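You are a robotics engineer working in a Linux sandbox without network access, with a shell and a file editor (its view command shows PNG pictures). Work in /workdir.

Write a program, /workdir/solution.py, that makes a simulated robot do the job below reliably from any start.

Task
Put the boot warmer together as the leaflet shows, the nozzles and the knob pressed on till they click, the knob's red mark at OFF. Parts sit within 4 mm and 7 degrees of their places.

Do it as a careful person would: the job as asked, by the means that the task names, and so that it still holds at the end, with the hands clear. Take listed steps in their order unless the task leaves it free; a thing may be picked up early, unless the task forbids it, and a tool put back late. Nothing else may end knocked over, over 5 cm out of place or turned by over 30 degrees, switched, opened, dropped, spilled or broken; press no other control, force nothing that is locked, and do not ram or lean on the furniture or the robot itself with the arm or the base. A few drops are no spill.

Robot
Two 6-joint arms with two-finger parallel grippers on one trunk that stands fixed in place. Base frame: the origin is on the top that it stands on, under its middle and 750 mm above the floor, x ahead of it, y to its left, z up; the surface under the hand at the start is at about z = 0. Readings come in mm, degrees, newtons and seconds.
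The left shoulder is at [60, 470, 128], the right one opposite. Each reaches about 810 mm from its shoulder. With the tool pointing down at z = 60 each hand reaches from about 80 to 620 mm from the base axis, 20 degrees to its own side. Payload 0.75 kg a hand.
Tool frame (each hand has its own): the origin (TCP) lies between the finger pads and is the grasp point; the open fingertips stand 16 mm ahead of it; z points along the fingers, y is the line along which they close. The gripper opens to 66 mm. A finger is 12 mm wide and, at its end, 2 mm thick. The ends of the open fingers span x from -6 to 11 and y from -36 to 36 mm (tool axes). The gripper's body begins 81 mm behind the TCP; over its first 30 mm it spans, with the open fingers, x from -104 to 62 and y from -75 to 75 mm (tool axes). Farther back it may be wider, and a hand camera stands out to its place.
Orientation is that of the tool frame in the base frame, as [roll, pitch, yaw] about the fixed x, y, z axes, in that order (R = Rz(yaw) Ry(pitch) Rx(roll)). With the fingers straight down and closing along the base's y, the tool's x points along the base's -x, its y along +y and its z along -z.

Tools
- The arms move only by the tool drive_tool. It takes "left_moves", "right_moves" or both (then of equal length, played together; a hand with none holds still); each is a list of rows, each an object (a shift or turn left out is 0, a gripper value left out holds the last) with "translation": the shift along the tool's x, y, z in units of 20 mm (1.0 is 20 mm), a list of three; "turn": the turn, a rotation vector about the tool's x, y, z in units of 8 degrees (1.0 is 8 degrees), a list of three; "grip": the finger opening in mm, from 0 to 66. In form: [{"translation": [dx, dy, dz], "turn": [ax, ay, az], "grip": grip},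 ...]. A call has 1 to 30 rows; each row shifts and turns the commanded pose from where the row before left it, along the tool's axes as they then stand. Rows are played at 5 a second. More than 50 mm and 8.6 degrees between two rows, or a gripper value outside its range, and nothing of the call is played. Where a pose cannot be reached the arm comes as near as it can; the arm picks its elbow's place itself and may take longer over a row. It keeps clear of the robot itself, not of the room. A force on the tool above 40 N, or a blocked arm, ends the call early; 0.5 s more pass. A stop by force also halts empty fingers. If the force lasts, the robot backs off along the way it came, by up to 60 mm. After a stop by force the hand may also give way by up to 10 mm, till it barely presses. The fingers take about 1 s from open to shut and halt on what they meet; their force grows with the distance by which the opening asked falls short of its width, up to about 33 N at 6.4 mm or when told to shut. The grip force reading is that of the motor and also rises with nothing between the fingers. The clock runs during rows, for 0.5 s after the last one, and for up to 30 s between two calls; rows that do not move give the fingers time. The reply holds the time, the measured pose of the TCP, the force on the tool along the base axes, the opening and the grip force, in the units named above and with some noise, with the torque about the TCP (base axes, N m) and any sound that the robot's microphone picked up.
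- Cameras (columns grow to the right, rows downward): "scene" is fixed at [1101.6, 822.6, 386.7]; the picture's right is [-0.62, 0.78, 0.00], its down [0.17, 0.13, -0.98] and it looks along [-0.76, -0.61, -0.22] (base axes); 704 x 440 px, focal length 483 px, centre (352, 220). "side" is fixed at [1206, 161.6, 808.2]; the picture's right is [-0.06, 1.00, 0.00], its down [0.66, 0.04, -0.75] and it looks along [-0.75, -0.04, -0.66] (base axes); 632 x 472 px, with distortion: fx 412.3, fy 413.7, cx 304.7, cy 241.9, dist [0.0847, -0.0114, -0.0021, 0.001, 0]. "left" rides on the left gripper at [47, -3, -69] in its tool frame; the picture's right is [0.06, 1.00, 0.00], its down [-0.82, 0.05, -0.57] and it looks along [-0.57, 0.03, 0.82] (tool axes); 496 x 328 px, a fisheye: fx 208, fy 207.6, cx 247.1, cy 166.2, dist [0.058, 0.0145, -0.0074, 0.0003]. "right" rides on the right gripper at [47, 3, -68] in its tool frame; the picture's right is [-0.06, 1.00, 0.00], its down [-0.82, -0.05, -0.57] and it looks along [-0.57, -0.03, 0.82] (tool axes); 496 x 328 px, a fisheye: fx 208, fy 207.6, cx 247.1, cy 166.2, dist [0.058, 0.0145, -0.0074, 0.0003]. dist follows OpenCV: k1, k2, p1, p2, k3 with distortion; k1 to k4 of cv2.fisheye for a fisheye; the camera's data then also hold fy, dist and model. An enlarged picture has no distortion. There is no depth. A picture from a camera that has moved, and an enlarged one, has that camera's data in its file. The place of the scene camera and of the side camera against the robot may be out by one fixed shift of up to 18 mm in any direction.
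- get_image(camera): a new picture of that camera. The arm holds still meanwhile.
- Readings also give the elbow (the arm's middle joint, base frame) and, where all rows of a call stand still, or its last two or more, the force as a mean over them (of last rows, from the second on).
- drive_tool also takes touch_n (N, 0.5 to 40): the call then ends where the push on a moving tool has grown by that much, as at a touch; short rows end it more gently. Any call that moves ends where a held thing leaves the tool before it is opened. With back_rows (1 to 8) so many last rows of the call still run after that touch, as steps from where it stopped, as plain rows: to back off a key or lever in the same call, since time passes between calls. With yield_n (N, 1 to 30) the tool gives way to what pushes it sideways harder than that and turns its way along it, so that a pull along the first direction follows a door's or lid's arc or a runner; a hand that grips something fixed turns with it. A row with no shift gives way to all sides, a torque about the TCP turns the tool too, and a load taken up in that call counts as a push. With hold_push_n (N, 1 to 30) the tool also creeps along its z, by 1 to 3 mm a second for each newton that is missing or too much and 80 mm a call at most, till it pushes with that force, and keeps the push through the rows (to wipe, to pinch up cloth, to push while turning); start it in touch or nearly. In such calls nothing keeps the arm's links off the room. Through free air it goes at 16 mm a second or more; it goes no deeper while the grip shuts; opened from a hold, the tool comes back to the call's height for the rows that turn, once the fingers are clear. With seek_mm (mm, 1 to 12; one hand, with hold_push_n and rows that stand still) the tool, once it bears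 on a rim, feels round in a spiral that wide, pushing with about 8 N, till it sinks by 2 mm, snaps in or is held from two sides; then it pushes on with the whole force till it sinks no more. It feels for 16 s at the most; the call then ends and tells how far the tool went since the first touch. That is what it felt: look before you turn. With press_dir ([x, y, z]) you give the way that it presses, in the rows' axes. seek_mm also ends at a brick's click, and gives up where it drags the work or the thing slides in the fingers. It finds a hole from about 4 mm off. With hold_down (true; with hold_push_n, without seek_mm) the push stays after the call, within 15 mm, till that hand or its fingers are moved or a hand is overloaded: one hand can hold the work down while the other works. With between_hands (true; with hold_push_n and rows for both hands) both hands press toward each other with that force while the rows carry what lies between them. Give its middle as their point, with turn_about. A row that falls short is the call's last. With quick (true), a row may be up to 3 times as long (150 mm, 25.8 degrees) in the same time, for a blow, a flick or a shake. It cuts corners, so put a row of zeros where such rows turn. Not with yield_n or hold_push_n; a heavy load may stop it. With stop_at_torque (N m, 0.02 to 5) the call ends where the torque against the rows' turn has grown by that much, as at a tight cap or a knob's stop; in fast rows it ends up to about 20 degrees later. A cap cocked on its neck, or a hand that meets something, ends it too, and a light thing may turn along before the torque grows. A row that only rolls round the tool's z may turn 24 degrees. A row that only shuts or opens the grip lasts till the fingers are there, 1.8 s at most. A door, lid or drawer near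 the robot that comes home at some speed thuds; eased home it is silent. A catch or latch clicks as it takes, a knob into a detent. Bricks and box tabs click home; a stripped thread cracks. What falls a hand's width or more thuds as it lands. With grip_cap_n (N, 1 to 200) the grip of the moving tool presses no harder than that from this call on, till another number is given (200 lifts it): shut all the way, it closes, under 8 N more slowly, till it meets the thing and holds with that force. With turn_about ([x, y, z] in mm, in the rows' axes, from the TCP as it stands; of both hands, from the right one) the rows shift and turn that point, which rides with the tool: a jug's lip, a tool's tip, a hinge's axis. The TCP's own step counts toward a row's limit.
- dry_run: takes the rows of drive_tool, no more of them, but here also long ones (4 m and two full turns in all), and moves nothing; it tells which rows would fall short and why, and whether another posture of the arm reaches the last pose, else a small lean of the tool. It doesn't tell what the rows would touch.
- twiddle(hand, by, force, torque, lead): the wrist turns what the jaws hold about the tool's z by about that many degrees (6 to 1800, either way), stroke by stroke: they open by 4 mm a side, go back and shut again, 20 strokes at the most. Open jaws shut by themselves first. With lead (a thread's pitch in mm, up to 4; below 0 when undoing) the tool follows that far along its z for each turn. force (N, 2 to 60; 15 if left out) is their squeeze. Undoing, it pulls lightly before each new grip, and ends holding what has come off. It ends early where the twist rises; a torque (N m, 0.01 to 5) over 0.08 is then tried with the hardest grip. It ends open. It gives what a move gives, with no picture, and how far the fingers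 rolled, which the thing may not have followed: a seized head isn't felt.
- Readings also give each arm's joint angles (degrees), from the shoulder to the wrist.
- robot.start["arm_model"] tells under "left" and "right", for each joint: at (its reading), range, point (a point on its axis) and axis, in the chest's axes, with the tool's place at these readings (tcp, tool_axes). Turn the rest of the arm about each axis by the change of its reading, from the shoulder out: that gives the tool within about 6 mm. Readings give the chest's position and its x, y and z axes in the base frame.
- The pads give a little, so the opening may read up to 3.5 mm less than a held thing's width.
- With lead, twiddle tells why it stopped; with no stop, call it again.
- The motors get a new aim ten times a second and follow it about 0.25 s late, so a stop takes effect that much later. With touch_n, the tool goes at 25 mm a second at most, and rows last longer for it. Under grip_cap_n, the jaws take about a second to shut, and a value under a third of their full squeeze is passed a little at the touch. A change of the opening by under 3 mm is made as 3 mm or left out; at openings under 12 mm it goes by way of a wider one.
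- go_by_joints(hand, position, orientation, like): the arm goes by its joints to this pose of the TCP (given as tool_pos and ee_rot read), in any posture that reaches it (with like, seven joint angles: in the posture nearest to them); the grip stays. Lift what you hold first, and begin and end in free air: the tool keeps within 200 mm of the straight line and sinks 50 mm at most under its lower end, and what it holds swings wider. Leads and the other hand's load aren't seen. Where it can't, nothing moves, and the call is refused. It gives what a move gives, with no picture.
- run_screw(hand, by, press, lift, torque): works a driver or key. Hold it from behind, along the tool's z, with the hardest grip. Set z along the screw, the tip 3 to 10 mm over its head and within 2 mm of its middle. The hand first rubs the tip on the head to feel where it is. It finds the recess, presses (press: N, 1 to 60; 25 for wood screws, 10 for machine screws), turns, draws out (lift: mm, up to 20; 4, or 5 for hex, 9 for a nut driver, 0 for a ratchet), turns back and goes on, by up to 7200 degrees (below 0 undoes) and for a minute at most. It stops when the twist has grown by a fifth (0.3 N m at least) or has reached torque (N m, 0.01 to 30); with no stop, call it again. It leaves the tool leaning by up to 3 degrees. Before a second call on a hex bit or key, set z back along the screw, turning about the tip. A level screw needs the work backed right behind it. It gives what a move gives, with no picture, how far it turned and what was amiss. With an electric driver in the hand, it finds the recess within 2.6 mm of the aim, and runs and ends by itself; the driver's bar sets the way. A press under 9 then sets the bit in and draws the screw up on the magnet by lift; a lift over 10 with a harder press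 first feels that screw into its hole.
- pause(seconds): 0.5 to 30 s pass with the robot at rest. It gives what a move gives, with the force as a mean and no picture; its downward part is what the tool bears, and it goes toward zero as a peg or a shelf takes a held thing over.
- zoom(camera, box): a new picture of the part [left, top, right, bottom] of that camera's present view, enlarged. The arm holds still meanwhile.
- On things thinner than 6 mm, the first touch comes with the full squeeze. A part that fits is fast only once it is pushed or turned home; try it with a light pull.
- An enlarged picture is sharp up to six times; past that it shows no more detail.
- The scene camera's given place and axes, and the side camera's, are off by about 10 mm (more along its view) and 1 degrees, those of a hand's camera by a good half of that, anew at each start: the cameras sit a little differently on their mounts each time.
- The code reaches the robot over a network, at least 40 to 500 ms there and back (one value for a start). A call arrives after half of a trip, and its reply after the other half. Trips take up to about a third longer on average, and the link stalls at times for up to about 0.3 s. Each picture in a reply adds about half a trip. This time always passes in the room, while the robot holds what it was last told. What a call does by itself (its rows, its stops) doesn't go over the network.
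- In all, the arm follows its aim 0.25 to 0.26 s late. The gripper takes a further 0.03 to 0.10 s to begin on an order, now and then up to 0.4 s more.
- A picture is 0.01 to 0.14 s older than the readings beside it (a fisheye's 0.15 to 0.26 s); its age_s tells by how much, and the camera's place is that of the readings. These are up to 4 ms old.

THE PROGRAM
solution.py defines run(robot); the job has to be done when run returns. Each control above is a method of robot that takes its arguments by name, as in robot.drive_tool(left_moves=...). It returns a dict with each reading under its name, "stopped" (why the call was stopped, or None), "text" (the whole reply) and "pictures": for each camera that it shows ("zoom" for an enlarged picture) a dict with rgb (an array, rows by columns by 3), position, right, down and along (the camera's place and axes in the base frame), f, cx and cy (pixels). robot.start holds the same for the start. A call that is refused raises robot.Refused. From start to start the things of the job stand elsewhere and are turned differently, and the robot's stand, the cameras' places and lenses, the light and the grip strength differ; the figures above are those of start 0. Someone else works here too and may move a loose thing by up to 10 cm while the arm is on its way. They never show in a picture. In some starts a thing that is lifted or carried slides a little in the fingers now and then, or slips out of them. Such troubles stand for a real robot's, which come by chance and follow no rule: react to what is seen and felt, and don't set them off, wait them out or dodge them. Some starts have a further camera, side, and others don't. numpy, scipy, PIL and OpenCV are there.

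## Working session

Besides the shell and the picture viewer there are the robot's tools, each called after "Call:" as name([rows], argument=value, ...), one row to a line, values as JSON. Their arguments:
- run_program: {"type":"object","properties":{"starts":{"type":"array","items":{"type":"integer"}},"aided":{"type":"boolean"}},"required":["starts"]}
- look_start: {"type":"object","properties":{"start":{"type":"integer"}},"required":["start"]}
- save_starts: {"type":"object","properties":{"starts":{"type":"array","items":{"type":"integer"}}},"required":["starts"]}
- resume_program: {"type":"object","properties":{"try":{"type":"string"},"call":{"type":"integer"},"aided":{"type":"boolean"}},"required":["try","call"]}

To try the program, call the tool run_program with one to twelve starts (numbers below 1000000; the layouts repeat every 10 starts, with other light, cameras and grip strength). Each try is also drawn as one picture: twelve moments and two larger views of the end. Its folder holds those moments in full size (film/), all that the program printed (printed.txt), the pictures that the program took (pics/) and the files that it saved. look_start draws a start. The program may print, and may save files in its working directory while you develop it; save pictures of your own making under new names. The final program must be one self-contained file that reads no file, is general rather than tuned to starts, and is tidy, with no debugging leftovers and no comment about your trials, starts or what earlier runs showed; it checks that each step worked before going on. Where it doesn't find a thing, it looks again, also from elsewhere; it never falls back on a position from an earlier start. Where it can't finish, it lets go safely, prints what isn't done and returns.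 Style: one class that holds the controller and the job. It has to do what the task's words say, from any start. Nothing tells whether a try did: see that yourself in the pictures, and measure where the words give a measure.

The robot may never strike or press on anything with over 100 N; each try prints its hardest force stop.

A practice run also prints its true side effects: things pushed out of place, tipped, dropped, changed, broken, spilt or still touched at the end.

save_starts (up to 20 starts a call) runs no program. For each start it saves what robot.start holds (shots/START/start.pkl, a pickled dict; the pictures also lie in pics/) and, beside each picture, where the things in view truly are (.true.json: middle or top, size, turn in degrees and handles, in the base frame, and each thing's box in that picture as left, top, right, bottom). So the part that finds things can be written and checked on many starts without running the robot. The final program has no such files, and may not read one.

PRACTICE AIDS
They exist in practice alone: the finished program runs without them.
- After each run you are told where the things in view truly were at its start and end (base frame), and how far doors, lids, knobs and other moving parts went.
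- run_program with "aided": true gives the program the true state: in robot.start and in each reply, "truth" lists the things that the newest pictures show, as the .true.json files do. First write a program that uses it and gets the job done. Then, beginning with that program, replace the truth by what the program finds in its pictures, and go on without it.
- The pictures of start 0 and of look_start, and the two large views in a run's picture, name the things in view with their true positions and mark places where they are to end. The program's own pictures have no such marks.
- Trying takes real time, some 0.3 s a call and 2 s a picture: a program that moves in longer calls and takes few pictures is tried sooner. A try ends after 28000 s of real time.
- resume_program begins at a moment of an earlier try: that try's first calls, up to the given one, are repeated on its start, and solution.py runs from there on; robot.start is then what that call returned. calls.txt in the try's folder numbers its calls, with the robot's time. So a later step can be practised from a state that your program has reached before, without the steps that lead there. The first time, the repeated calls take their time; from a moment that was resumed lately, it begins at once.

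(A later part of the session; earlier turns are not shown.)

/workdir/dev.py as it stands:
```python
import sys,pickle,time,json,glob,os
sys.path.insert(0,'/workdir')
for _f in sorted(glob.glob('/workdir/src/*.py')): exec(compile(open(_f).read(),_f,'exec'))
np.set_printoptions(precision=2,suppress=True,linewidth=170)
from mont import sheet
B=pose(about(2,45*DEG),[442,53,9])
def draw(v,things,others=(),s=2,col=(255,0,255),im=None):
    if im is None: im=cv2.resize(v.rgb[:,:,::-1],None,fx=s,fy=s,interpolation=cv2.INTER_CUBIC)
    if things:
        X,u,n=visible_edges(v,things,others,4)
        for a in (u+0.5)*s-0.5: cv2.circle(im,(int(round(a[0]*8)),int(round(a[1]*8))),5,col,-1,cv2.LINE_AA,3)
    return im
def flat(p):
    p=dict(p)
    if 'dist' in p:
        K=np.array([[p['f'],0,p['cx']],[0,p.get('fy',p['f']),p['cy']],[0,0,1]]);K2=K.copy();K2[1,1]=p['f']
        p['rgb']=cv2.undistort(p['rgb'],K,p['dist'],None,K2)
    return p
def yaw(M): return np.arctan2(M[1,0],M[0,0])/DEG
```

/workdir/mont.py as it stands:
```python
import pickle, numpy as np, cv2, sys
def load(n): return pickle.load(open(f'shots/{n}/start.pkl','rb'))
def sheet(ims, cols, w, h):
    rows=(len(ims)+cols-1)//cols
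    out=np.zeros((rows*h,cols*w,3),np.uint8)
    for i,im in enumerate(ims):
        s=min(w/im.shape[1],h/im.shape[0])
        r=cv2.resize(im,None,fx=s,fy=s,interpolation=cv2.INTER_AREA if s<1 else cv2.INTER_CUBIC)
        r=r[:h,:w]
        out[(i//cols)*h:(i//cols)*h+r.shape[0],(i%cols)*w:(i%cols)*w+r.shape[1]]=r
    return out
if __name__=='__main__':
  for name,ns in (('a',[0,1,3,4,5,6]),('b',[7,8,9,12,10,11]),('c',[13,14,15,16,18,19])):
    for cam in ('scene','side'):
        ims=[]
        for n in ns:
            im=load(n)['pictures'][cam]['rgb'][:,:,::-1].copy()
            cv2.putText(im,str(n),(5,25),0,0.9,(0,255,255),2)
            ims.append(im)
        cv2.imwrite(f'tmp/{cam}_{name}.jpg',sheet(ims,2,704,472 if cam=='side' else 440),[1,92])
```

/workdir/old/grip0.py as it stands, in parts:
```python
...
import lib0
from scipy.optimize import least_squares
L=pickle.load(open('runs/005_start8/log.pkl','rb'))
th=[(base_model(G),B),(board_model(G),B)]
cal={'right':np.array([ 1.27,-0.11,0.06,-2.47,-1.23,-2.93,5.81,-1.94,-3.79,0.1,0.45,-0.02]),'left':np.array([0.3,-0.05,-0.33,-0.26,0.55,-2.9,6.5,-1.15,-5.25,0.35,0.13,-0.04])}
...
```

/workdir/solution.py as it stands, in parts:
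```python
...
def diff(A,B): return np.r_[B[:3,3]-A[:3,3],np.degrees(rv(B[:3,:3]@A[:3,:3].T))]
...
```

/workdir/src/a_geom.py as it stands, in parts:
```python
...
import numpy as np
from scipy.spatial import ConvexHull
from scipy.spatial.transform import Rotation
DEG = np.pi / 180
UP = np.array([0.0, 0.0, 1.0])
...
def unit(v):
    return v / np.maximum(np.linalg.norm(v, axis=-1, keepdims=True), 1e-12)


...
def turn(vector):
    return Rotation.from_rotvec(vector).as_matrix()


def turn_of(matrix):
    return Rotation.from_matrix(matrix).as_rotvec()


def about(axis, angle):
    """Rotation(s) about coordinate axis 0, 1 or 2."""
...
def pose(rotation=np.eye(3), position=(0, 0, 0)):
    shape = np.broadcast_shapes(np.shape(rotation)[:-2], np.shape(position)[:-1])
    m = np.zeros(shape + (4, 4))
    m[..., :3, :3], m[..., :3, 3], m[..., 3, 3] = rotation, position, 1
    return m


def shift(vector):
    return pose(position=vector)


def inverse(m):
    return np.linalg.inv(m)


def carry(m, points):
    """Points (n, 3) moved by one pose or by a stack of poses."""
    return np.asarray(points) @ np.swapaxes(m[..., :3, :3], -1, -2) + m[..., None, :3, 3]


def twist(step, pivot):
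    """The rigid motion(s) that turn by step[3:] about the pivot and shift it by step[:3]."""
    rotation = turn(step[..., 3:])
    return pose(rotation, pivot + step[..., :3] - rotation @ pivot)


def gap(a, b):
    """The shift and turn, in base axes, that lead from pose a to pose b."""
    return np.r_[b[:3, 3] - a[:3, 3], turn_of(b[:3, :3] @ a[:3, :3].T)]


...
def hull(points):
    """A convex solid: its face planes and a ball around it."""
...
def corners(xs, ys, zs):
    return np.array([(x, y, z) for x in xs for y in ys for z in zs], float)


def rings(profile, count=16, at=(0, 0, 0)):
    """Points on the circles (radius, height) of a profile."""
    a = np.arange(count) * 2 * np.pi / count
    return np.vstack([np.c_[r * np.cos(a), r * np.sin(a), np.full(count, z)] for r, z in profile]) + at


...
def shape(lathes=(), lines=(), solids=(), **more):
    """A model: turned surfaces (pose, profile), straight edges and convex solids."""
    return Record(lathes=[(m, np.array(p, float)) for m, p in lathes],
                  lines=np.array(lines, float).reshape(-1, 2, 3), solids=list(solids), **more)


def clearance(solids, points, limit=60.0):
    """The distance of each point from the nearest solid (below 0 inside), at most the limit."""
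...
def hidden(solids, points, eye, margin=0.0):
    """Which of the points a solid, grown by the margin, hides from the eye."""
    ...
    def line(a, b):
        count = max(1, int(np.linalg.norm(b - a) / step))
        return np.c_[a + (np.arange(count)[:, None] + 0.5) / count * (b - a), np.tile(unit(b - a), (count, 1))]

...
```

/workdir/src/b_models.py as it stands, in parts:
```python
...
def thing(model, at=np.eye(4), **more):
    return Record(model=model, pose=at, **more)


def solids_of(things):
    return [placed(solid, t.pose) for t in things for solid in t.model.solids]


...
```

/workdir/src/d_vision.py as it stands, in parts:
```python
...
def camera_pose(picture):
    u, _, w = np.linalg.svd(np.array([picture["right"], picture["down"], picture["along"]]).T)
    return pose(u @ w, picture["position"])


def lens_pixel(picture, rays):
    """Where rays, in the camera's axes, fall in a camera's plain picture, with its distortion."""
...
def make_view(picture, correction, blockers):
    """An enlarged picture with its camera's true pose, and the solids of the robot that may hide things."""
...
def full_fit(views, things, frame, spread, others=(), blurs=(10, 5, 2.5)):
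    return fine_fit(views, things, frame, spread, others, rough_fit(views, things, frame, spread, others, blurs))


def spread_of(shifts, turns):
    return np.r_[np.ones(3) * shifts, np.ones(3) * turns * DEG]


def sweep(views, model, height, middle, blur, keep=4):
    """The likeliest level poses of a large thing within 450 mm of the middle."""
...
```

```bash
cd /workdir && python3 - <<'E'
s=open('src/c_arm.py').read()
s=s.replace("[-120, -98, 18, -166, 11, -166]","[-120, -98, 27, -166, 11, -166]")
s+='''

def friction(shoulder, q):
    """For each joint, the middle and half the width of the band in which its aim leaves it at rest."""
    _, fore, tool = links(shoulder, q)
    out = unit((fore[:3, 3] + FOREARM * fore[:3, 2] - shoulder) * (1, 1, 0))
    weight = tool[:3, 3] - 120 * tool[:3, 2]
    from_shoulder, from_elbow = (weight - shoulder) @ out / 450, (weight - fore[:3, 3]) @ out / 320
    return (np.array([0, -1.1 * from_shoulder, -0.42 * from_elbow, 0, 0, 0]) * DEG,
            np.array([0.12, 0.15 + 0.8 * from_shoulder, 0.1 + 0.3 * from_elbow, 0.1, 0.22, 0.22]) * DEG)


def travel(a, b):
    """Roughly how far, in mm, the hand's parts move between two postures."""
    return np.linalg.norm((a - b) * LEVERS, axis=-1)


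def between(a, b, step, eased=False):
    share = np.linspace(0, 1, int(travel(a, b) / step) + 2)[1:, None]
    return a + (b - a) * ((1 - np.cos(np.pi * share)) / 2 if eased else share)


def find_route(shoulder, start, goal, skin, solids, margin):
    """Postures that lead from start to goal with the margin all round, less only near a tight end."""
    ends = np.array([start, goal])
    end_room = arm_room(shoulder, ends, skin, solids) - 1.5

    def clear(q):
        allowed = (end_room + 0.15 * travel(q[:, None], ends)).min(1)
        return arm_room(shoulder, q, skin, solids) >= np.minimum(margin, allowed)

    rng = np.random.default_rng(0)
    lifts = shift(np.outer((40, 90, 150, 230), UP))[:, None] @ tool_pose(shoulder, ends)
    nodes = np.vstack([ends, posture(shoulder, lifts).reshape(-1, 6)])
    for extra in (0, 40, 120):
        mixed = start + rng.uniform(-0.1, 1.1, (extra, 1)) * (goal - start)
        more = mixed + rng.normal(size=(extra, 6)) * (10, 10, 14, 20, 15, 20) * DEG - (0, 14 * DEG, 0, 0, 0, 0)
        others = np.vstack([nodes[2:], more])
        others = others[leeway(others) > 0]
        nodes = np.vstack([ends, others[clear(others)]])
        cost, checked = travel(nodes[:, None], nodes) + 40, set()
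        for _ in range(400):
            before = dijkstra(cost, indices=0, return_predecessors=True)[1]
            if before[1] < 0:
                break
            way = [1]
            while way[0]:
                way.insert(0, before[way[0]])
            for a, b in zip(way, way[1:]):
                if (a, b) not in checked and not clear(between(nodes[a], nodes[b], 16)).all():
                    cost[a, b] = cost[b, a] = 0
                    break
                checked.add((a, b))
            else:
                return nodes[way]
    return None
'''
s=s.replace('LENS = np.array([47.0, 0.0, -68.0])\n','''LEVERS = np.array([520, 520, 400, 170, 200, 130])
STIFFNESS = np.array([130.0, 190.0, 330.0, 60.0, 130.0, 30.0]) * 1000
LENS = np.array([47.0, 0.0, -68.0])
SIGHT = 18 * DEG
''')
open('src/c_arm.py','w').write(s)
s=open('src/a_geom.py').read()
s=s.replace("from scipy.spatial import ConvexHull","from scipy.optimize import least_squares\nfrom scipy.sparse.csgraph import dijkstra\nfrom scipy.spatial import ConvexHull")
open('src/a_geom.py','w').write(s)
E
cat > src/m_job.py <<'E'


# ---------------------------------------------------------------- the controller and the job

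class Trouble(Exception):
    """A step did not go as planned."""


WORKPLACE = np.array([420.0, 0.0, 30.0])
UNKNOWN_TOP = hull(corners((170, 1200), (-900, 380), (0, 270)))
KEEP_OUT = [hull(corners((-70, 70), (-70, 70), (0, 1000))), hull(corners((170, 1200), (430, 1300), (0, 140)))] + \
    [hull(rings([(115, 0), (115, 30), (70, 110)], 8, (60, y, 0))) for y in (-470, 470)]
PARKED = np.array([0, -22, 85, 0, 85, 0]) * DEG


class BootWarmerJob:
    def __init__(self, robot):
        self.robot, self.reply, self.lenses = robot, robot.start, robot.start["pictures"]
        self.rng = np.random.default_rng(0)
        self.arms = [self.new_arm(side) for side in ("left", "right")]
        self.fixed = {name: np.eye(4) for name in self.lenses if name not in ("left", "right")}
        self.base = self.board = self.leaflet = None
        self.parts, self.sightings = [], []
        self.surveyed = False

    # ------------------------------------------------------------ moving

    def new_arm(self, side):
        arm = Record(side=side, offsets=np.zeros(6), lens=np.eye(4), way=np.zeros(6), play=np.ones(6), held=None,
                     grasp=None, slid=np.zeros(6),
                     shoulder=np.add(self.reply["chest position"], self.reply["arm_model"][side]["point"][1]))
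        self.read(arm)
        arm.aim = arm.read + friction(arm.shoulder, arm.read)[0]
        arm.mount = inverse(tool_pose(arm.shoulder, arm.read)) @ camera_pose(self.lenses[side])
        return arm

    def read(self, arm):
        """Takes the arm's state from the last reply; its pose tells the joints more finely than their readings."""
        axes = Rotation.from_euler("xyz", self.reply[arm.side + "_ee_rot"], degrees=True).as_matrix()
        joints = np.delete(self.reply[arm.side + "_joint angles"], 2) * JOINT_SIGNS[arm.side] * DEG
        finer = posture(arm.shoulder, pose(axes, self.reply[arm.side + "_tool_pos"]))
        arm.read = finer if abs(finer - joints).max() < 3 * DEG else joints
        arm.opening = self.reply[arm.side + "_opening"]
        arm.force = np.array(self.reply[arm.side + "_wrist_force"])

    def joints(self, arm):
        return arm.read + arm.offsets

    def tool(self, arm):
        return tool_pose(arm.shoulder, self.joints(arm))

    def send(self, arm, aims, grip=None):
        """Sends the motors' aims as rows, and returns what the robot told. A stop is trouble."""
        rows, told, last = [], "", arm.aim
        for aim in aims:
            whole = gap(*tool_pose(arm.shoulder, np.array([last, aim])))
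            count = int(max(np.linalg.norm(whole[:3]) / 40, np.linalg.norm(whole[3:]) / (7 * DEG))) + 1
            poses = tool_pose(arm.shoulder, np.linspace(last, aim, count + 1))
            for step in inverse(poses[:-1]) @ poses[1:]:
                rows.append({"translation": (step[:3, 3] / 20).tolist(),
                             "turn": (turn_of(step[:3, :3]) / (8 * DEG)).tolist()})
            last = aim
        if grip is not None:
            rows[0]["grip"] = float(np.clip(grip, 0, OPEN))
        for first in range(0, len(rows), 30):
            self.reply = self.robot.drive_tool(**{arm.side + "_moves": rows[first:first + 30]})
            told += self.reply["text"]
            self.read(arm)
            if self.reply["stopped"]:
                arm.aim, arm.way = arm.read, np.zeros(6)
                raise Trouble(self.reply["stopped"])
        arm.aim = last
        return told

    def follow(self, arm, path, grip=None):
        """Drives through free air along true joint angles, each joint's aim leading by what its friction costs."""
        start, former = arm.read, arm.way
        path = np.vstack([start, path - arm.offsets, path[-1] - arm.offsets])
        moving = np.ptp(path, axis=0) * LEVERS > 0.15
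        path[:, ~moving] = start[~moving]
        aims, way = [], former
        for q, step in zip(path, np.diff(np.vstack([path, path[-1]]), axis=0)):
            way = np.where(abs(step) > 1e-6, np.sign(step), way)
            sag, slack = friction(arm.shoulder, q)
            aims.append(q + sag + way * slack * arm.play)
        self.send(arm, aims, grip)
        short = (path[-1] - arm.read) * way
        if travel(start, path[-1]) < 80:
            turned_back = (way * former < 0) | (abs(arm.read - start) * LEVERS < 0.1)
            arm.play = np.clip(arm.play + moving * turned_back * 0.5 * short / slack, 0.3, 2.0)
        sag, slack = friction(arm.shoulder, arm.read)
        arm.aim, arm.way = arm.read + sag + way * slack * arm.play, way

    def glide(self, arm, goal, step=7.0, grip=None):
        """Moves the tool to a pose on a straight line."""
        here = self.tool(arm)
        change = gap(here, goal)
        count = int((np.linalg.norm(change[:3]) + 150 * np.linalg.norm(change[3:])) / step) + 1
        path = posture(arm.shoulder, twist(np.outer(np.arange(1, count + 1) / count, change), here[:3, 3]) @ here)
        if leeway(path).min() < min(-5, leeway(self.joints(arm)) - 1):
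            raise Trouble("the %s hand cannot reach along that line" % arm.side)
        self.follow(arm, path, grip)

    def settle(self, arm, goal, within=0.5):
        """Glides to a pose and corrects till the readings agree with it."""
        for _ in range(6):
            miss = gap(self.tool(arm), goal)
            if np.linalg.norm(miss[:3]) < within and np.linalg.norm(miss[3:]) < within * DEG:
                return
            self.glide(arm, goal)

    def furniture(self):
        return [t for t in (self.base, self.board, self.leaflet) if t]

    def obstacles(self, arm, without=()):
        other = self.arms[arm is self.arms[0]]
        things = [t for t in self.furniture() + self.parts if all(t is not w for w in (arm.held, *without))]
        return solids_of(things) + KEEP_OUT + arm_solids(other.shoulder, self.joints(other), other.opening) + \
            ([] if self.surveyed else [UNKNOWN_TOP])

    def skin(self, arm):
        if arm.held is None:
            return hand_skin(arm.opening)
        return np.vstack([hand_skin(arm.opening), carry(arm.grasp, arm.held.model.skin)])

    def go(self, arm, goal, grip=None):
        """Takes the arm to a posture by a way that is clear of everything known."""
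        skin = self.skin(arm) if grip is None else np.vstack([self.skin(arm), hand_skin(grip)])
        for margin in (30, 16):
            way = find_route(arm.shoulder, self.joints(arm), goal, skin, self.obstacles(arm), margin)
            if way is not None:
                return self.follow(arm, np.vstack([between(a, b, 24, True) for a, b in zip(way, way[1:])]), grip)
        raise Trouble("no clear way for the %s arm" % arm.side)

    def park(self, arm):
        if travel(self.joints(arm), PARKED) > 80:
            self.go(arm, PARKED)

    def call_up(self, arm):
        """Makes way for an arm by parking the other one."""
        self.park(self.arms[arm is self.arms[0]])

    # ------------------------------------------------------------ looking

    def look(self, camera, point, radius):
        """An enlarged view of the ball of this radius around the point, or None if the camera can't show it."""
        lens, own = self.lenses[camera], next((arm for arm in self.arms if arm.side == camera), None)
        if own:
            read = tool_pose(own.shoulder, own.read)
            correction = self.tool(own) @ own.lens @ inverse(read)
            eye = correction @ read @ own.mount
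        else:
            correction = self.fixed[camera]
            eye = correction @ camera_pose(lens)
        ray = carry(inverse(eye), [point])[0]
        size = np.array(lens["rgb"].shape[1::-1])
        middle, half = lens_pixel(lens, ray), max(8.0, lens["f"] * np.arctan2(radius, np.linalg.norm(ray)))
        low, high = np.maximum(middle - half, 0).astype(int), np.minimum(middle + half, size).astype(int)
        if ray[2] <= 0 or (high - low).min() < min(half, size[1]) / 2:
            return None
        picture = self.robot.zoom(camera=camera, box=[*low.tolist(), *high.tolist()])["pictures"]["zoom"]
        blockers = [s for arm in self.arms for s in
                    (arm_solids(arm.shoulder, self.joints(arm), arm.opening)[-2 if arm is own else 0:])]
        view = make_view(picture, correction, blockers)
        view.camera, view.arm = camera, own
        if own:
            view.joints, view.mount = own.read, inverse(read) @ view.read
        return view

    def viewpoint(self, arm, point, distance, earlier=()):
        """A posture from which the hand's camera sees the point, as unlike the earlier views as may be."""
        count = 1500
        heading, tilt, roll, stretch = self.rng.uniform((-np.pi, 0, -np.pi, 1), (np.pi, 48 * DEG, np.pi, 1.7),
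                                                        (count, 4)).T
        sight = pointing(heading, tilt, roll)
        axes = sight @ about(1, SIGHT)
        eyes = point - sight[..., 2] * (distance * stretch)[:, None]
        q = posture(arm.shoulder, pose(axes, eyes - axes @ LENS))
        merit = -60 * stretch - 0.3 * tilt / DEG - 0.015 * travel(q, self.joints(arm))
        if earlier:
            directions = unit(point - np.array([view.pose[:3, 3] for view in earlier]))
            merit += np.minimum(np.arccos((sight[..., 2] @ directions.T).max(1).clip(-1, 1)) / DEG, 35)
        own = [view.joints for view in earlier if view.arm is arm]
        if own:
            merit += 0.3 * np.minimum(abs(q[:, None] - own)[..., 3:], 50 * DEG).sum(2).min(1) / DEG
        solids = self.obstacles(arm)
        screens = solids_of(t for t in self.furniture() if clearance(solids_of([t]), np.array([point]))[0] > 0)
        for k in [k for k in np.argsort(-merit) if leeway(q[k]) > 6][:200]:
            if arm_room(arm.shoulder, q[k], self.skin(arm), solids) > 32 and \
                    not hidden(screens, np.array([point]), eyes[k])[0]:
                return q[k]
        return None

    def look_from_elsewhere(self, arm, point, distance, earlier=()):
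        """Moves the hand's camera to a new viewpoint and returns its wide view, or None if there is none."""
        q = self.viewpoint(arm, point, distance, earlier)
        if q is None:
            return None
        self.call_up(arm)
        self.go(arm, q)
        tool = self.tool(arm)
        return self.look(arm.side, carry(tool, [LENS + about(1, -SIGHT) @ (0, 0, 100)])[0], 55)

    # ------------------------------------------------------------ calibration

    def register(self, view, things, shifts, turns, blurs=(10, 5, 2.5)):
        """Corrects a view's pose by the known things in it."""
        spread = spread_of(shifts, turns)
        others = solids_of(t for t in self.furniture() + self.parts if all(t is not known for known in things))
        fit = full_fit([view], things, view.pose, spread, others, blurs)
        view.pose = inverse(fit.motion) @ view.pose
        view.doubt = spread[:, None] * inverse(fit.sureness) * spread
        return fit

    def sight_base(self, view, shifts, turns, blurs=(10, 5, 2.5)):
        """Keeps a hand's view of the base for the calibration, if it shows the base well."""
        fit = self.register(view, [self.base, self.board], shifts, turns, blurs)
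        if fit.score > 0.5 and fit.count > 80:
            view.anchor = inverse(self.base.pose) @ view.pose
            self.sightings.append(view)
        return fit

    def sight_fingers(self, arm):
        """Finds the camera's place on the hand from its view of the open fingers."""
        view = self.look(arm.side, self.tool(arm)[:3, 3], 50)
        view.blockers, view.pose = [], arm.lens @ view.mount
        spread = spread_of(4, 0.6)
        fit = full_fit([view], [thing(fingers_model(arm.opening))], view.pose, spread)
        view.pose = inverse(fit.motion) @ view.pose
        view.doubt, view.anchor = spread[:, None] * inverse(fit.sureness) * spread, None
        view.fit = fit
        if fit.score > 0.35:
            self.sightings.append(view)

    def calibrate(self):
        """Fits both arms' joint offsets, their cameras' mounts and the base's pose to all sightings."""
        spread = np.r_[np.tile(np.r_[np.array([1.2, 0.6, 0.6, 2, 2, 3]) * DEG, spread_of(5, 0.6)], 2), 50, 50, 0.2]
        floors = [np.diag(spread_of(0.3, 0.1) ** 2), np.diag(spread_of(0.7, 0.15) ** 2)]
        weights = [np.linalg.cholesky(inverse(view.doubt + floors[view.anchor is not None])).T
                   for view in self.sightings]
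        base = self.base.pose

        def apply(x):
            x = x * spread
            for arm, own in zip(self.arms, x[:24].reshape(2, 12)):
                arm.offsets, arm.lens = own[:6], twist(own[6:], LENS)
            return base @ pose(about(2, x[26]), (x[24], x[25], 0))

        def misfit(x):
            where, out = apply(x), [x]
            for view, weight in zip(self.sightings, weights):
                expected, found = view.arm.lens @ view.mount, view.pose
                if view.anchor is not None:
                    expected, found = self.expected_pose(view), where @ view.anchor
                out.append(weight @ gap(np.eye(4), inverse(found) @ expected))
            return np.concatenate(out)

        self.solved = least_squares(misfit, np.zeros(27), loss="soft_l1", f_scale=2.0)
        change = apply(self.solved.x) @ inverse(base)
        for t in self.furniture() + self.parts:
            t.pose = change @ t.pose
        self.fixed = {name: change @ correction for name, correction in self.fixed.items()}
        for view in self.sightings:
            if view.anchor is not None:
                view.pose = self.base.pose @ view.anchor

    def expected_pose(self, view):
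        """Where the calibration says that a hand's camera was for a view."""
        return tool_pose(view.arm.shoulder, view.joints + view.arm.offsets) @ view.arm.lens @ view.mount

    def find_base(self, arm):
        """Looks down on the workplace, from one viewpoint after another, till the base is recognised."""
        views = []
        for attempt in range(6):
            point = WORKPLACE + min(attempt, 2) * self.rng.uniform(-80, 80, 3) * (1, 1, 0)
            view = self.look_from_elsewhere(arm, point, 400, views)
            if view is None:
                continue
            views.append(view)
            found = []
            for at in sweep([view], BASE, BOARD_TOP, WORKPLACE, 6):
                fit = full_fit([view], [thing(BASE, at)], at, spread_of(10, (3, 3, 4)))
                found.append((fit.score * min(1, fit.count / 120), fit.motion @ at))
            score, at = max(found, key=lambda f: f[0], default=(0, None))
            if score > 0.55:
                level = pose(about(2, np.arctan2(at[1, 0], at[0, 0])), (at[0, 3], at[1, 3], BOARD_TOP))
                view.pose = level @ inverse(at) @ view.pose
                self.base, self.board = thing(BASE, level), thing(BOARD, level @ BOARD_FROM_BASE)
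                self.place_board([view], 25)
                self.sight_base(view, 5, 1)
                return view
        raise Trouble("the warmer's base was not found")

    def place_board(self, views, reach):
        fit = full_fit(views, [self.board], self.board.pose, spread_of((reach, reach, 0.01), (0.01, 0.01, reach / 6)),
                       solids_of([self.base]))
        if fit.score > 0.25:
            self.board.pose = fit.motion @ self.board.pose

    def get_bearings(self):
        """Finds the base, calibrates arms and cameras on it, and returns the views of the whole workplace."""
        for arm in self.arms:
            self.glide(arm, shift(max(0.0, 330 - self.tool(arm)[2, 3]) * UP) @ self.tool(arm), 20, OPEN)
        views = [self.find_base(self.arms[0])]
        for arm in self.arms:
            ends = sorted(carry(self.base.pose, [(-250, 0, 20), (230, 0, 20)]),
                          key=lambda end: np.linalg.norm(end - arm.shoulder))
            middle = carry(self.base.pose, [(0, 20, 50)])[0]
            for k, point in enumerate([middle, middle, ends[0], ends[0], ends[0], middle]):
                view = self.look_from_elsewhere(arm, point, 380, views)
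                if view is not None:
                    views.append(view)
                    self.sight_base(view, *((10, 3) if k < 2 else (5, 1)))
                    if k in (0, 5):
                        self.sight_fingers(arm)
                    self.calibrate()
        self.park(self.arms[1])
        return views
E
cat > build.py <<'E'
import sys,glob
s=''.join(open(f).read() for f in sorted(glob.glob('/workdir/src/*.py')))
for f in sys.argv[1:]: s+='\n\n'+open(f).read()
open('/workdir/solution.py','w').write(s)
E
cat > x_log.py <<'E'
import pickle,time
np.set_printoptions(precision=2,suppress=True,linewidth=170)
class Spy:
    def __init__(s,rb): s.rb=rb;s.start=rb.start;s.Refused=rb.Refused;s.log=[('start',{},rb.start)];s.truth=rb.start.get('truth')
    def __getattr__(s,name):
        def call(**kw):
            r=getattr(s.rb,name)(**kw);s.log.append((name,kw,r));return r
        return call
    def save(s):
        pickle.dump(s.log,open('log.pkl','wb'))
def slim(v):
    d={k:x for k,x in vars(v).items() if k not in('layers','maps')};return Record(**d)
E
cat > x1.py <<'E'
def run(robot):
    rb=Spy(robot);j=BootWarmerJob(rb);t0=time.process_time()
    try:
        V=j.get_bearings()
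        F=[j.look(c,j.base.pose[:3,3],450) for c in j.fixed]+[j.look(c,carry(j.base.pose,[(x,20,50)])[0],230) for c in j.fixed for x in(-230,200)]
        print('cpu',time.process_time()-t0,'t',j.reply['t'],'base',j.base.pose[:3,3],len(j.sightings),[np.r_[a.offsets/DEG,a.lens[:3,3]] for a in j.arms])
        pickle.dump(dict(V=[slim(v) for v in V],F=[slim(v) for v in F if v],S=[slim(v) for v in j.sightings],arms=j.arms,base=j.base.pose,board=j.board.pose,fixed=j.fixed),open('views.pkl','wb'))
        arm=j.arms[1];j.go(arm,posture(arm.shoulder,pose(pointing(1.0,.7),(380,-30,340))));A=j.tool(arm)
        for d in [(0,0,-20),(2,0,-2),(0,2,0),(0,0,5),(-1,-1,0),(0,0,-5),(1,0,0),(0,0,30),(0,0,-30)]:
            A=shift(d)@A;n=len(rb.log);j.glide(arm,A);e=gap(j.tool(arm),A)[:3];j.settle(arm,A);print(d,e,len(rb.log)-n,gap(j.tool(arm),A)[:3],arm.play)
        j.reply=rb.pause(seconds=10);j.read(arm);print('creep',gap(j.tool(arm),A)[:3])
    finally: rb.save()
E
python3 build.py x_log.py x1.py && python3 -c "import solution"
```

```text
(no output)
```

Call:
run_program(starts=[3])

```text
start 3: the program crashed; ended at 2 s after 1 calls; force stops 0; side effects: none; picture: runs/009_start3/film.png
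truly, at the start (base frame, mm): long air tube middle [157.0, -204.0, 18.0], turned 143.0 degrees; short air tube middle [263.0, 55.0, 62.0], turned 157.0 degrees; short air tube middle [584.0, 35.0, 53.0], turned -81.0 degrees; long air tube middle [682.0, 134.0, 83.0], turned -64.0 degrees; boot nozzle middle [229.0, -238.0, 25.0], turned 176.0 degrees; mitten nozzle middle [360.0, -108.0, 28.0], turned 117.0 degrees; mitten nozzle middle [545.0, 206.0, 46.0], turned -156.0 degrees; boot nozzle middle [744.0, 189.0, 25.0], turned -45.0 degrees; timer knob middle [490.0, 246.0, 19.0], turned 10.0 degrees; boot warmer leaflet middle [177.0, 235.0, 133.0], turned 30.0 degrees; boot warmer base middle [442.0, 53.0, 46.0], turned 45.0 degrees; warmer parts board middle [421.0, 74.0, 15.0], turned 45.0 degrees
truly, at the end (base frame, mm): long air tube middle [157.0, -204.0, 18.0], turned 143.0 degrees; short air tube middle [263.0, 55.0, 62.0], turned 157.0 degrees; short air tube middle [584.0, 35.0, 53.0], turned -81.0 degrees; long air tube middle [682.0, 134.0, 83.0], turned -64.0 degrees; boot nozzle middle [229.0, -238.0, 25.0], turned 176.0 degrees; mitten nozzle middle [360.0, -108.0, 28.0], turned 117.0 degrees; mitten nozzle middle [545.0, 206.0, 46.0], turned -156.0 degrees; boot nozzle middle [744.0, 189.0, 25.0], turned -45.0 degrees; timer knob middle [490.0, 246.0, 19.0], turned 10.0 degrees; boot warmer leaflet middle [177.0, 235.0, 133.0], turned 30.0 degrees; boot warmer base middle [442.0, 53.0, 46.0], turned 45.0 degrees; warmer parts board middle [421.0, 74.0, 15.0], turned 45.0 degrees
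Traceback (most recent call last):
  File "solution.py", line 986, in run
    V=j.get_bearings()
  File "solution.py", line 951, in get_bearings
    self.glide(arm, shift(max(0.0, 330 - self.tool(arm)[2, 3]) * UP) @ self.tool(arm), 20, OPEN)
    ~~~~~~~~~~^^^^^^^^^^^^^^^^^^^^^^^^^^^^^^^^^^^^^^^^^^^^^^^^^^^^^^^^^^^^^^^^^^^^^^^^^^^^^^^^^^
  File "solution.py", line 749, in glide
    raise Trouble("the %s hand cannot reach along that line" % arm.side)
<run_path>.Trouble: the right hand cannot reach along that line
```

```bash
cd /workdir && python3 - <<'E'
s=open('src/m_job.py').read()
s=s.replace("""            self.glide(arm, shift(max(0.0, 330 - self.tool(arm)[2, 3]) * UP) @ self.tool(arm), 20, OPEN)
""","""            self.rise(arm)
""")
s=s.replace('''    def furniture(self):''','''    def rise(self, arm):
        """Opens the hand and tips the arm back at the shoulder till it is above anything on the table."""
        path = self.joints(arm) - np.outer(np.arange(1, 16), (0, 2.5 * DEG, 0, 0, 0, 0))
        low = tool_pose(arm.shoulder, path)[:, 2, 3] < 330
        self.follow(arm, path[:low.sum() + 1], OPEN)

    def furniture(self):''')
open('src/m_job.py','w').write(s)
E
python3 build.py x_log.py x1.py
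```

```text
(no output)
```

Call:
run_program(starts=[3], aided=true)

```text
start 3: the program ran to its end; ended at 217 s after 105 calls; force stops 0; side effects: none; picture: runs/010_start3/film.png
truly, at the start (base frame, mm): long air tube middle [157.0, -204.0, 18.0], turned 143.0 degrees; short air tube middle [263.0, 55.0, 62.0], turned 157.0 degrees; short air tube middle [584.0, 35.0, 53.0], turned -81.0 degrees; long air tube middle [682.0, 134.0, 83.0], turned -64.0 degrees; boot nozzle middle [229.0, -238.0, 25.0], turned 176.0 degrees; mitten nozzle middle [360.0, -108.0, 28.0], turned 117.0 degrees; mitten nozzle middle [545.0, 206.0, 46.0], turned -156.0 degrees; boot nozzle middle [744.0, 189.0, 25.0], turned -45.0 degrees; timer knob middle [490.0, 246.0, 19.0], turned 10.0 degrees; boot warmer leaflet middle [177.0, 235.0, 133.0], turned 30.0 degrees; boot warmer base middle [442.0, 53.0, 46.0], turned 45.0 degrees; warmer parts board middle [421.0, 74.0, 15.0], turned 45.0 degrees
truly, at the end (base frame, mm): long air tube middle [157.0, -204.0, 18.0], turned 143.0 degrees; short air tube middle [263.0, 55.0, 62.0], turned 157.0 degrees; short air tube middle [584.0, 35.0, 53.0], turned -81.0 degrees; long air tube middle [682.0, 134.0, 83.0], turned -64.0 degrees; boot nozzle middle [229.0, -238.0, 25.0], turned 176.0 degrees; mitten nozzle middle [360.0, -108.0, 28.0], turned 117.0 degrees; mitten nozzle middle [545.0, 206.0, 46.0], turned -156.0 degrees; boot nozzle middle [744.0, 189.0, 25.0], turned -45.0 degrees; timer knob middle [490.0, 246.0, 19.0], turned 10.0 degrees; boot warmer base middle [442.0, 53.0, 46.0], turned 45.0 degrees; warmer parts board middle [421.0, 74.0, 15.0], turned 45.0 degrees; boot warmer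 leaflet middle [177.0, 235.0, 133.0], turned 30.0 degrees; yellow t-shirt middle [555.0, 599.0, 34.0], its own corners (two of the hem, then the upper outer ends) [[581.0, 663.0, 1.0], [578.0, 594.0, 1.0], [470.0, 528.0, 1.0], [510.0, 620.0, 1.0]], the middle of its top edge [529.0, 602.0, 64.0], 17% lying open
cpu 10.953143108 t 130.6 base [440.42  49.06   9.  ] 17 [array([ 0.26,  0.  , -0.27, -1.48,  0.87,  1.08, 13.19,  1.43, -9.61]), array([ 0.55, -0.25, -0.11, -2.17,  1.19, -0.77, -3.05, -0.54,  0.3 ])]
(0, 0, -20) [-0.52 -0.28  4.46] 7 [-0.53 -0.34 -1.  ] [1.28 1.1  0.61 0.79 1.36 0.3 ]
(2, 0, -2) [ 0.39  0.45 -2.29] 7 [-0.09  0.43 -0.98] [0.74 1.2  1.04 1.8  1.1  0.37]
(0, 2, 0) [-1.5  -0.57 -1.  ] 7 [1.17 0.66 1.97] [0.97 1.05 1.1  1.61 0.3  0.33]
(0, 0, 5) [-0.34 -0.11 -3.78] 4 [ 0.35  0.09 -0.12] [1.28 1.03 0.71 1.75 0.45 0.79]
(-1, -1, 0) [-0.17 -0.18  0.38] 1 [-0.17 -0.18  0.38] [1.28 1.16 1.21 1.75 1.52 0.79]
(0, 0, -5) [-0.32 -0.47 -1.03] 6 [ 0.08  0.24 -0.23] [1.33 1.11 0.75 2.   0.3  1.53]
(1, 0, 0) [ 0.6  -0.68 -0.49] 7 [ 0.99 -0.57  0.49] [0.84 1.11 0.65 0.69 0.37 0.3 ]
(0, 0, 30) [ 0.74 -0.5   1.18] 7 [ 0.75 -0.71  0.79] [0.72 1.1  0.86 0.3  0.63 0.3 ]
(0, 0, -30) [-0.3   0.12 -1.3 ] 7 [-1.19 -1.71 -1.22] [0.68 1.14 0.7  1.69 0.3  0.3 ]
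creep [ 0.11 -1.11 -2.6 ]
```

```bash
cd /workdir
cat > t_fr.py <<'E'
from dev import *
L=pickle.load(open(sys.argv[1]+'/log.pkl','rb'));side='right';sh=np.array([60,-470,128.])
def rd(r): return pose(Rotation.from_euler('xyz',r[side+'_ee_rot'],degrees=True).as_matrix(),r[side+'_tool_pos'])
C=pose(np.diag([-1.,1,-1]),rd(L[0][2])[:3,3]+[0,0,3]);qp=posture(sh,rd(L[0][2]));cp=qp;out=[]
for i,(name,kw,r) in enumerate(L):
    if name=='drive_tool' and side+'_moves' in kw:
        for row in kw[side+'_moves']: C=C@pose(turn(np.array(row['turn'])*8*DEG),np.array(row['translation'])*20)
    elif name!='pause': continue
    q=posture(sh,rd(r));c=posture(sh,C);out.append(f"{i:3d} n{len(kw.get(side+'_moves',[])):2d} dcmd {(c-cp)/DEG} dq {(q-qp)/DEG} lag {(c-q)/DEG}");qp=q;cp=c
print('\n'.join(out[:12]+out[-44:]))
E
python3 t_fr.py runs/010_start3
```

```text
  2 n 5 dcmd [-0.02 -8.7   0.07  0.04 -0.31 -0.  ] dq [ 0.04 -6.82  0.11  0.1  -0.    0.04] lag [-0.06 -1.88 -0.05 -0.06 -0.31 -0.05]
  3 n30 dcmd [-60.46 -36.09  35.99  -0.26 -25.05 -60.57] dq [-61.9  -36.55  35.23   0.9  -24.54 -61.53] lag [ 1.37 -1.43  0.72 -1.21 -0.82  0.92]
  4 n 2 dcmd [-0.17 -0.1   0.1  -0.   -0.07 -0.17] dq [-0.37 -0.04  0.1   0.29 -0.05 -0.34] lag [ 1.57 -1.49  0.72 -1.51 -0.84  1.09]
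 26 n30 dcmd [ 32.14  51.38 -44.23  39.04   6.75 108.68] dq [ 33.28  49.67 -43.35  37.39   6.36 109.81] lag [ 0.44  0.22 -0.17  0.14 -0.45 -0.04]
 27 n 1 dcmd [-0.  0. -0.  0.  0.  0.] dq [ 0.02 -0.09  0.14 -0.04 -0.15 -0.02] lag [ 0.42  0.32 -0.31  0.18 -0.3  -0.03]
 30 n10 dcmd [ 16.58  -4.55  -7.31 -19.51   4.61 -15.23] dq [ 16.65  -2.07  -7.51 -19.     4.72 -14.93] lag [ 0.34 -2.16 -0.12 -0.33 -0.41 -0.33]
 32 n30 dcmd [ 29.9  -32.13  45.65 -30.47   9.25 -47.5 ] dq [ 30.31 -32.97  44.98 -30.75   9.61 -47.34] lag [-0.06 -1.31  0.55 -0.05 -0.78 -0.5 ]
 33 n 6 dcmd [  5.59  -2.67   5.09  -1.08  -1.45 -14.77] dq [  5.74  -3.04   5.43  -1.15  -1.69 -14.79] lag [-0.21 -0.94  0.2   0.02 -0.54 -0.47]
 35 n30 dcmd [ -28.72   -8.6     2.58   11.27  -15.84 -159.4 ] dq [ -28.9    -8.55    2.35   11.21  -15.64 -159.79] lag [-0.03 -0.99  0.44  0.08 -0.75 -0.08]
 36 n 4 dcmd [-1.48 -0.45  0.14  0.57 -0.83 -8.3 ] dq [-1.91 -0.71  0.3   1.08 -0.95 -8.66] lag [ 0.4  -0.73  0.28 -0.43 -0.63  0.29]
 38 n14 dcmd [ 21.17  16.78 -12.34 -17.85   9.68  19.77] dq [ 21.54  15.21 -11.4  -18.15   9.21  19.94] lag [ 0.04  0.83 -0.65 -0.13 -0.15  0.12]
 40 n30 dcmd [-30.16  16.36 -24.47  34.17  -2.97 100.18] dq [-30.33  16.6  -24.44  34.12  -2.91  99.79] lag [ 0.22  0.59 -0.68 -0.09 -0.21  0.52]
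 62 n 3 dcmd [ 0.25  0.02 -1.68 -0.1   1.48  0.36] dq [ 0.09  0.26 -1.24 -0.22  1.35  0.35] lag [ 0.28  0.23 -0.28 -0.21 -0.41  0.29]
 63 n 3 dcmd [-0.21 -2.43  0.99  0.28 -0.61 -0.24] dq [-0.04 -0.06 -0.11  0.29  0.09 -0.09] lag [ 0.11 -2.14  0.81 -0.23 -1.12  0.13]
 64 n 3 dcmd [-0.   -0.16  0.6  -0.24 -0.55  0.01] dq [ 0.   -0.51  1.29 -0.04 -1.19 -0.06] lag [ 0.11 -1.79  0.12 -0.42 -0.48  0.2 ]
 65 n 3 dcmd [-0.03  2.69 -1.76 -0.12  1.33 -0.01] dq [-0.11  0.33 -0.86  0.03  0.84 -0.04] lag [ 0.19  0.57 -0.77 -0.57  0.01  0.23]
 66 n 3 dcmd [ 0.43  0.38 -0.34 -0.28 -0.54  0.42] dq [ 0.11  0.74 -1.07 -0.14  0.32  0.1 ] lag [ 0.5   0.2  -0.05 -0.71 -0.84  0.54]
 67 n 3 dcmd [ 0.16 -2.73  1.58 -0.17 -0.35  0.18] dq [ 0.13 -0.27  0.61 -0.22 -0.05  0.19] lag [ 0.53 -2.25  0.93 -0.67 -1.14  0.52]
 68 n 3 dcmd [ 0.   -0.1   0.12  0.43 -0.32 -0.  ] dq [ 0.19 -0.16  0.13 -0.09 -0.09  0.26] lag [ 0.35 -2.2   0.91 -0.15 -1.37  0.26]
 69 n 3 dcmd [-0.51  2.57 -0.09  0.17 -0.19 -0.61] dq [-0.29  0.01  0.69  0.21 -0.77 -0.45] lag [ 0.12  0.37  0.13 -0.19 -0.79  0.11]
 70 n 3 dcmd [ 0.32  0.04 -1.69 -0.45  1.4   0.31] dq [ 0.15  0.11 -0.89 -0.33  0.66  0.17] lag [ 0.3   0.29 -0.67 -0.31 -0.05  0.25]
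 71 n 3 dcmd [-0.2  -2.6   1.05  0.39 -0.88  0.  ] dq [-0.   -0.45  0.08  0.08 -0.33  0.03] lag [ 0.1  -1.86  0.3   0.   -0.59  0.22]
 72 n 3 dcmd [-0.04  2.53  0.07  0.21  0.76 -0.01] dq [-0.01  0.43  0.16  0.28  0.71  0.11] lag [ 0.07  0.23  0.21 -0.07 -0.54  0.1 ]
 73 n 4 dcmd [-0.02  0.19 -2.3  -0.43  0.59 -0.23] dq [-0.11  0.22 -1.99  0.07  0.79 -0.25] lag [ 0.15  0.21 -0.1  -0.57 -0.74  0.13]
 74 n 3 dcmd [ 0.31  0.02  0.9  -0.17 -0.3   0.3 ] dq [ 0.05  0.03  0.4  -0.24 -0.45  0.12] lag [ 0.41  0.19  0.39 -0.49 -0.6   0.31]
 75 n 3 dcmd [ 0.04 -2.13  0.2   0.46  0.39 -0.  ] dq [ 0.06 -0.14  0.44  0.12  0.2   0.15] lag [ 0.39 -1.8   0.15 -0.15 -0.41  0.16]
 76 n 3 dcmd [-0.31  2.1  -0.84  0.    0.08 -0.28] dq [ 0.01  0.05 -0.2  -0.12  0.05  0.07] lag [ 0.07  0.25 -0.48 -0.03 -0.38 -0.19]
 77 n 3 dcmd [-0.01 -2.31  1.03  0.05 -0.34 -0.15] dq [-0.03 -0.   -0.04  0.07  0.35 -0.11] lag [ 0.09 -2.06  0.58 -0.05 -1.06 -0.23]
 78 n 3 dcmd [-0.   -0.5   1.76  0.   -1.55 -0.09] dq [ 0.07 -0.43  1.49 -0.16 -1.48  0.1 ] lag [ 0.02 -2.13  0.85  0.11 -1.13 -0.42]
 79 n 3 dcmd [-0.06 -0.09  0.29  0.17 -0.08 -0.2 ] dq [-0.03 -0.32  0.59  0.11 -0.26 -0.17] lag [-0.01 -1.91  0.55  0.17 -0.95 -0.45]
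 80 n 3 dcmd [-0.03  2.53 -1.37  0.05  0.87  0.01] dq [-0.18  0.27 -0.64  0.25  0.52 -0.59] lag [ 0.14  0.35 -0.18 -0.03 -0.6   0.15]
 81 n 3 dcmd [ 0.46 -2.31  1.06 -0.56 -0.68  0.93] dq [ 0.19 -0.09  0.55 -0.18 -0.61  0.72] lag [ 0.4  -1.87  0.34 -0.4  -0.67  0.37]
 82 n 3 dcmd [-0.32  2.26 -0.71  0.01  0.42 -0.35] dq [ 0.01  0.05 -0.05 -0.15  0.29  0.1 ] lag [ 0.08  0.35 -0.33 -0.25 -0.55 -0.08]
 83 n 3 dcmd [-0.06 -0.   -0.15  0.5  -0.   -0.25] dq [-0.03  0.01 -0.27  0.02  0.16 -0.02] lag [ 0.05  0.33 -0.21  0.23 -0.7  -0.32]
 84 n 3 dcmd [-0.14  0.12 -0.09  0.2  -0.24 -0.35] dq [-0.09  0.14 -0.18  0.34 -0.11 -0.84] lag [ 0.    0.31 -0.12  0.09 -0.84  0.17]
 85 n 3 dcmd [-0.04 -2.25  0.77 -0.56 -0.02  1.18] dq [-0.21 -0.02  0.34 -0.06 -0.17  0.76] lag [ 0.17 -1.92  0.3  -0.41 -0.69  0.6 ]
 86 n 3 dcmd [ 0.48 -0.   -0.63 -0.08  0.3  -0.68] dq [ 0.29 -0.15 -0.06 -0.27  0.2   0.06] lag [ 0.36 -1.76 -0.26 -0.22 -0.59 -0.14]
 87 n 3 dcmd [-0.32  2.39 -0.25  0.6   0.03 -0.34] dq [ 0.01  0.22 -0.11  0.44  0.04 -0.43] lag [ 0.02  0.41 -0.4  -0.06 -0.6  -0.05]
 88 n 3 dcmd [-0.13 -2.25  0.   -0.42 -0.24  0.85] dq [-0.11 -0.   -0.33 -0.26 -0.21  0.64] lag [ 0.   -1.84 -0.07 -0.22 -0.63  0.15]
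 89 n 3 dcmd [-0.03 -0.05  0.81  0.    0.27 -0.73] dq [-0.24 -0.02  0.28  0.2   0.1  -0.88] lag [ 0.21 -1.86  0.47 -0.42 -0.47  0.3 ]
 90 n 3 dcmd [ 0.54 -0.03 -0.01 -0.18  0.    0.47] dq [ 0.34 -0.02  0.01 -0.22  0.08  0.45] lag [ 0.41 -1.88  0.46 -0.38 -0.54  0.32]
 91 n 7 dcmd [-0.34  4.16 -9.38 -0.1   6.78  0.22] dq [-0.02  2.19 -9.1  -0.17  7.1   0.38] lag [ 0.1   0.1   0.18 -0.3  -0.87  0.16]
 92 n 3 dcmd [-0.1  -2.25  0.62  0.19 -0.46 -0.25] dq [-0.07 -0.25  0.6   0.04 -0.65 -0.19] lag [ 0.06 -1.9   0.19 -0.15 -0.68  0.1 ]
 93 n 3 dcmd [-0.05  2.08 -0.78  0.01  0.53  0.2 ] dq [-0.12 -0.01 -0.14  0.22  0.16 -0.08] lag [ 0.13  0.19 -0.45 -0.36 -0.31  0.37]
 94 n 3 dcmd [ 0.39  0.11 -0.35 -0.36  0.22  0.15] dq [ 0.17  0.04 -0.34 -0.19  0.17  0.29] lag [ 0.35  0.26 -0.46 -0.53 -0.27  0.23]
 95 n 3 dcmd [-0.31  0.07 -0.   -0.    0.   -0.42] dq [-0.02  0.   -0.26 -0.25  0.26 -0.2 ] lag [ 0.05  0.32 -0.2  -0.28 -0.53  0.01]
 96 n 3 dcmd [-0.08  0.08  0.82  0.41 -0.55 -0.  ] dq [-0.13  0.26  0.14  0.38 -0.28 -0.11] lag [ 0.1   0.14  0.48 -0.25 -0.8   0.12]
 97 n 3 dcmd [ 0.36 -2.36  0.18 -0.22  0.32  0.4 ] dq [ 0.18 -0.15  0.15 -0.2   0.07  0.29] lag [ 0.28 -2.07  0.5  -0.27 -0.55  0.24]
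 98 n 7 dcmd [-0.3  -2.02  8.76  0.26 -7.11 -0.59] dq [-0.15 -2.18  8.85  0.19 -6.97 -0.28] lag [ 0.13 -1.91  0.42 -0.2  -0.69 -0.07]
 99 n 3 dcmd [ 0.16  2.28  0.01  0.01  0.3  -0.21] dq [-0.03 -0.05  0.44  0.12 -0.05 -0.55] lag [ 0.32  0.42 -0.01 -0.31 -0.34  0.27]
100 n 3 dcmd [ 0.05  0.11 -1.09 -0.19  0.13  0.68] dq [ 0.15  0.26 -1.   -0.42  0.48  0.89] lag [ 0.23  0.27 -0.1  -0.07 -0.69  0.06]
101 n 3 dcmd [-0.29 -2.48  0.96  0.38 -0.72 -0.68] dq [-0.03 -0.08  0.09  0.25 -0.47 -0.69] lag [-0.04 -2.14  0.77  0.06 -0.94  0.06]
102 n 3 dcmd [-0.06 -0.05  0.52  0.08  0.34  0.28] dq [-0.08 -0.49  1.31  0.14 -0.24  0.44] lag [-0.02 -1.7  -0.01  0.   -0.37 -0.1 ]
103 n 3 dcmd [-0.    2.82 -1.65 -0.2   0.41 -0.42] dq [-0.08  0.7  -1.22  0.14  0.47 -0.77] lag [ 0.06  0.42 -0.44 -0.34 -0.43  0.24]
104 n 3 dcmd [ 0.36 -2.4   0.86 -0.22 -0.72  0.61] dq [ 0.2  -0.11  0.2  -0.48 -0.55  0.73] lag [ 0.23 -1.87  0.22 -0.08 -0.61  0.13]
105 n 0 dcmd [0. 0. 0. 0. 0. 0.] dq [ 0.04 -0.36  0.33  0.1  -0.17 -0.02] lag [ 0.18 -1.51 -0.11 -0.17 -0.44  0.15]
```

```bash
cd /workdir && cat > x2.py <<'E'
def run(robot):
    rb=Spy(robot);j=BootWarmerJob(rb);rec=[]
    for a in j.arms: j.rise(a)
    arm=j.arms[1];j.call_up(arm);j.go(arm,posture(arm.shoulder,pose(pointing(1.0,.7),(380,-30,340))))
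    def note(t): rec.append((t,j.reply['t'],arm.aim.copy(),arm.read.copy(),j.reply['right_tool_pos']))
    def wait(t,n,s=0.5):
        for _ in range(n): j.reply=rb.pause(seconds=s);j.read(arm);note(t)
    note('arr');wait('arr',6);wait('arr',3,4)
    for k,d,n in((1,.25,12),(2,.15,10),(4,.1,9),(0,.07,8)):
        for sg in(1,-1,1):
            for _ in range(n): j.send(arm,[arm.aim+np.eye(6)[k]*sg*d*DEG]);note(f'ramp{k}')
        j.send(arm,[arm.aim-np.eye(6)[k]*d*n/3*DEG]);note('mid');wait('mid',1,3)
    for k,d in((1,3),(1,-4),(2,2),(2,-3)):
        j.send(arm,[arm.aim+np.eye(6)[k]*d*DEG]);note(f'step{k}');wait(f'step{k}',5);wait(f'step{k}',2,4)
    pickle.dump(rec,open('rec.pkl','wb'))
E
python3 build.py x_log.py x2.py
```

```text
(no output)
```

Call:
run_program(starts=[3], aided=true)

```text
start 3: the program ran to its end; ended at 215 s after 170 calls; force stops 0; side effects: none; picture: runs/011_start3/film.png
truly, at the start (base frame, mm): long air tube middle [157.0, -204.0, 18.0], turned 143.0 degrees; short air tube middle [263.0, 55.0, 62.0], turned 157.0 degrees; short air tube middle [584.0, 35.0, 53.0], turned -81.0 degrees; long air tube middle [682.0, 134.0, 83.0], turned -64.0 degrees; boot nozzle middle [229.0, -238.0, 25.0], turned 176.0 degrees; mitten nozzle middle [360.0, -108.0, 28.0], turned 117.0 degrees; mitten nozzle middle [545.0, 206.0, 46.0], turned -156.0 degrees; boot nozzle middle [744.0, 189.0, 25.0], turned -45.0 degrees; timer knob middle [490.0, 246.0, 19.0], turned 10.0 degrees; boot warmer leaflet middle [177.0, 235.0, 133.0], turned 30.0 degrees; boot warmer base middle [442.0, 53.0, 46.0], turned 45.0 degrees; warmer parts board middle [421.0, 74.0, 15.0], turned 45.0 degrees
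truly, at the end (base frame, mm): long air tube middle [157.0, -204.0, 18.0], turned 143.0 degrees; short air tube middle [263.0, 55.0, 62.0], turned 157.0 degrees; short air tube middle [584.0, 35.0, 53.0], turned -81.0 degrees; long air tube middle [682.0, 134.0, 83.0], turned -64.0 degrees; boot nozzle middle [229.0, -238.0, 25.0], turned 176.0 degrees; mitten nozzle middle [360.0, -108.0, 28.0], turned 117.0 degrees; mitten nozzle middle [545.0, 206.0, 46.0], turned -156.0 degrees; boot nozzle middle [744.0, 189.0, 25.0], turned -45.0 degrees; timer knob middle [490.0, 246.0, 19.0], turned 10.0 degrees; boot warmer base middle [442.0, 53.0, 46.0], turned 45.0 degrees; warmer parts board middle [421.0, 74.0, 15.0], turned 45.0 degrees; boot warmer leaflet middle [177.0, 235.0, 133.0], turned 30.0 degrees; yellow t-shirt middle [555.0, 599.0, 34.0], its own corners (two of the hem, then the upper outer ends) [[581.0, 663.0, 1.0], [578.0, 594.0, 1.0], [470.0, 528.0, 1.0], [510.0, 620.0, 1.0]], the middle of its top edge [529.0, 602.0, 64.0], 17% lying open
```

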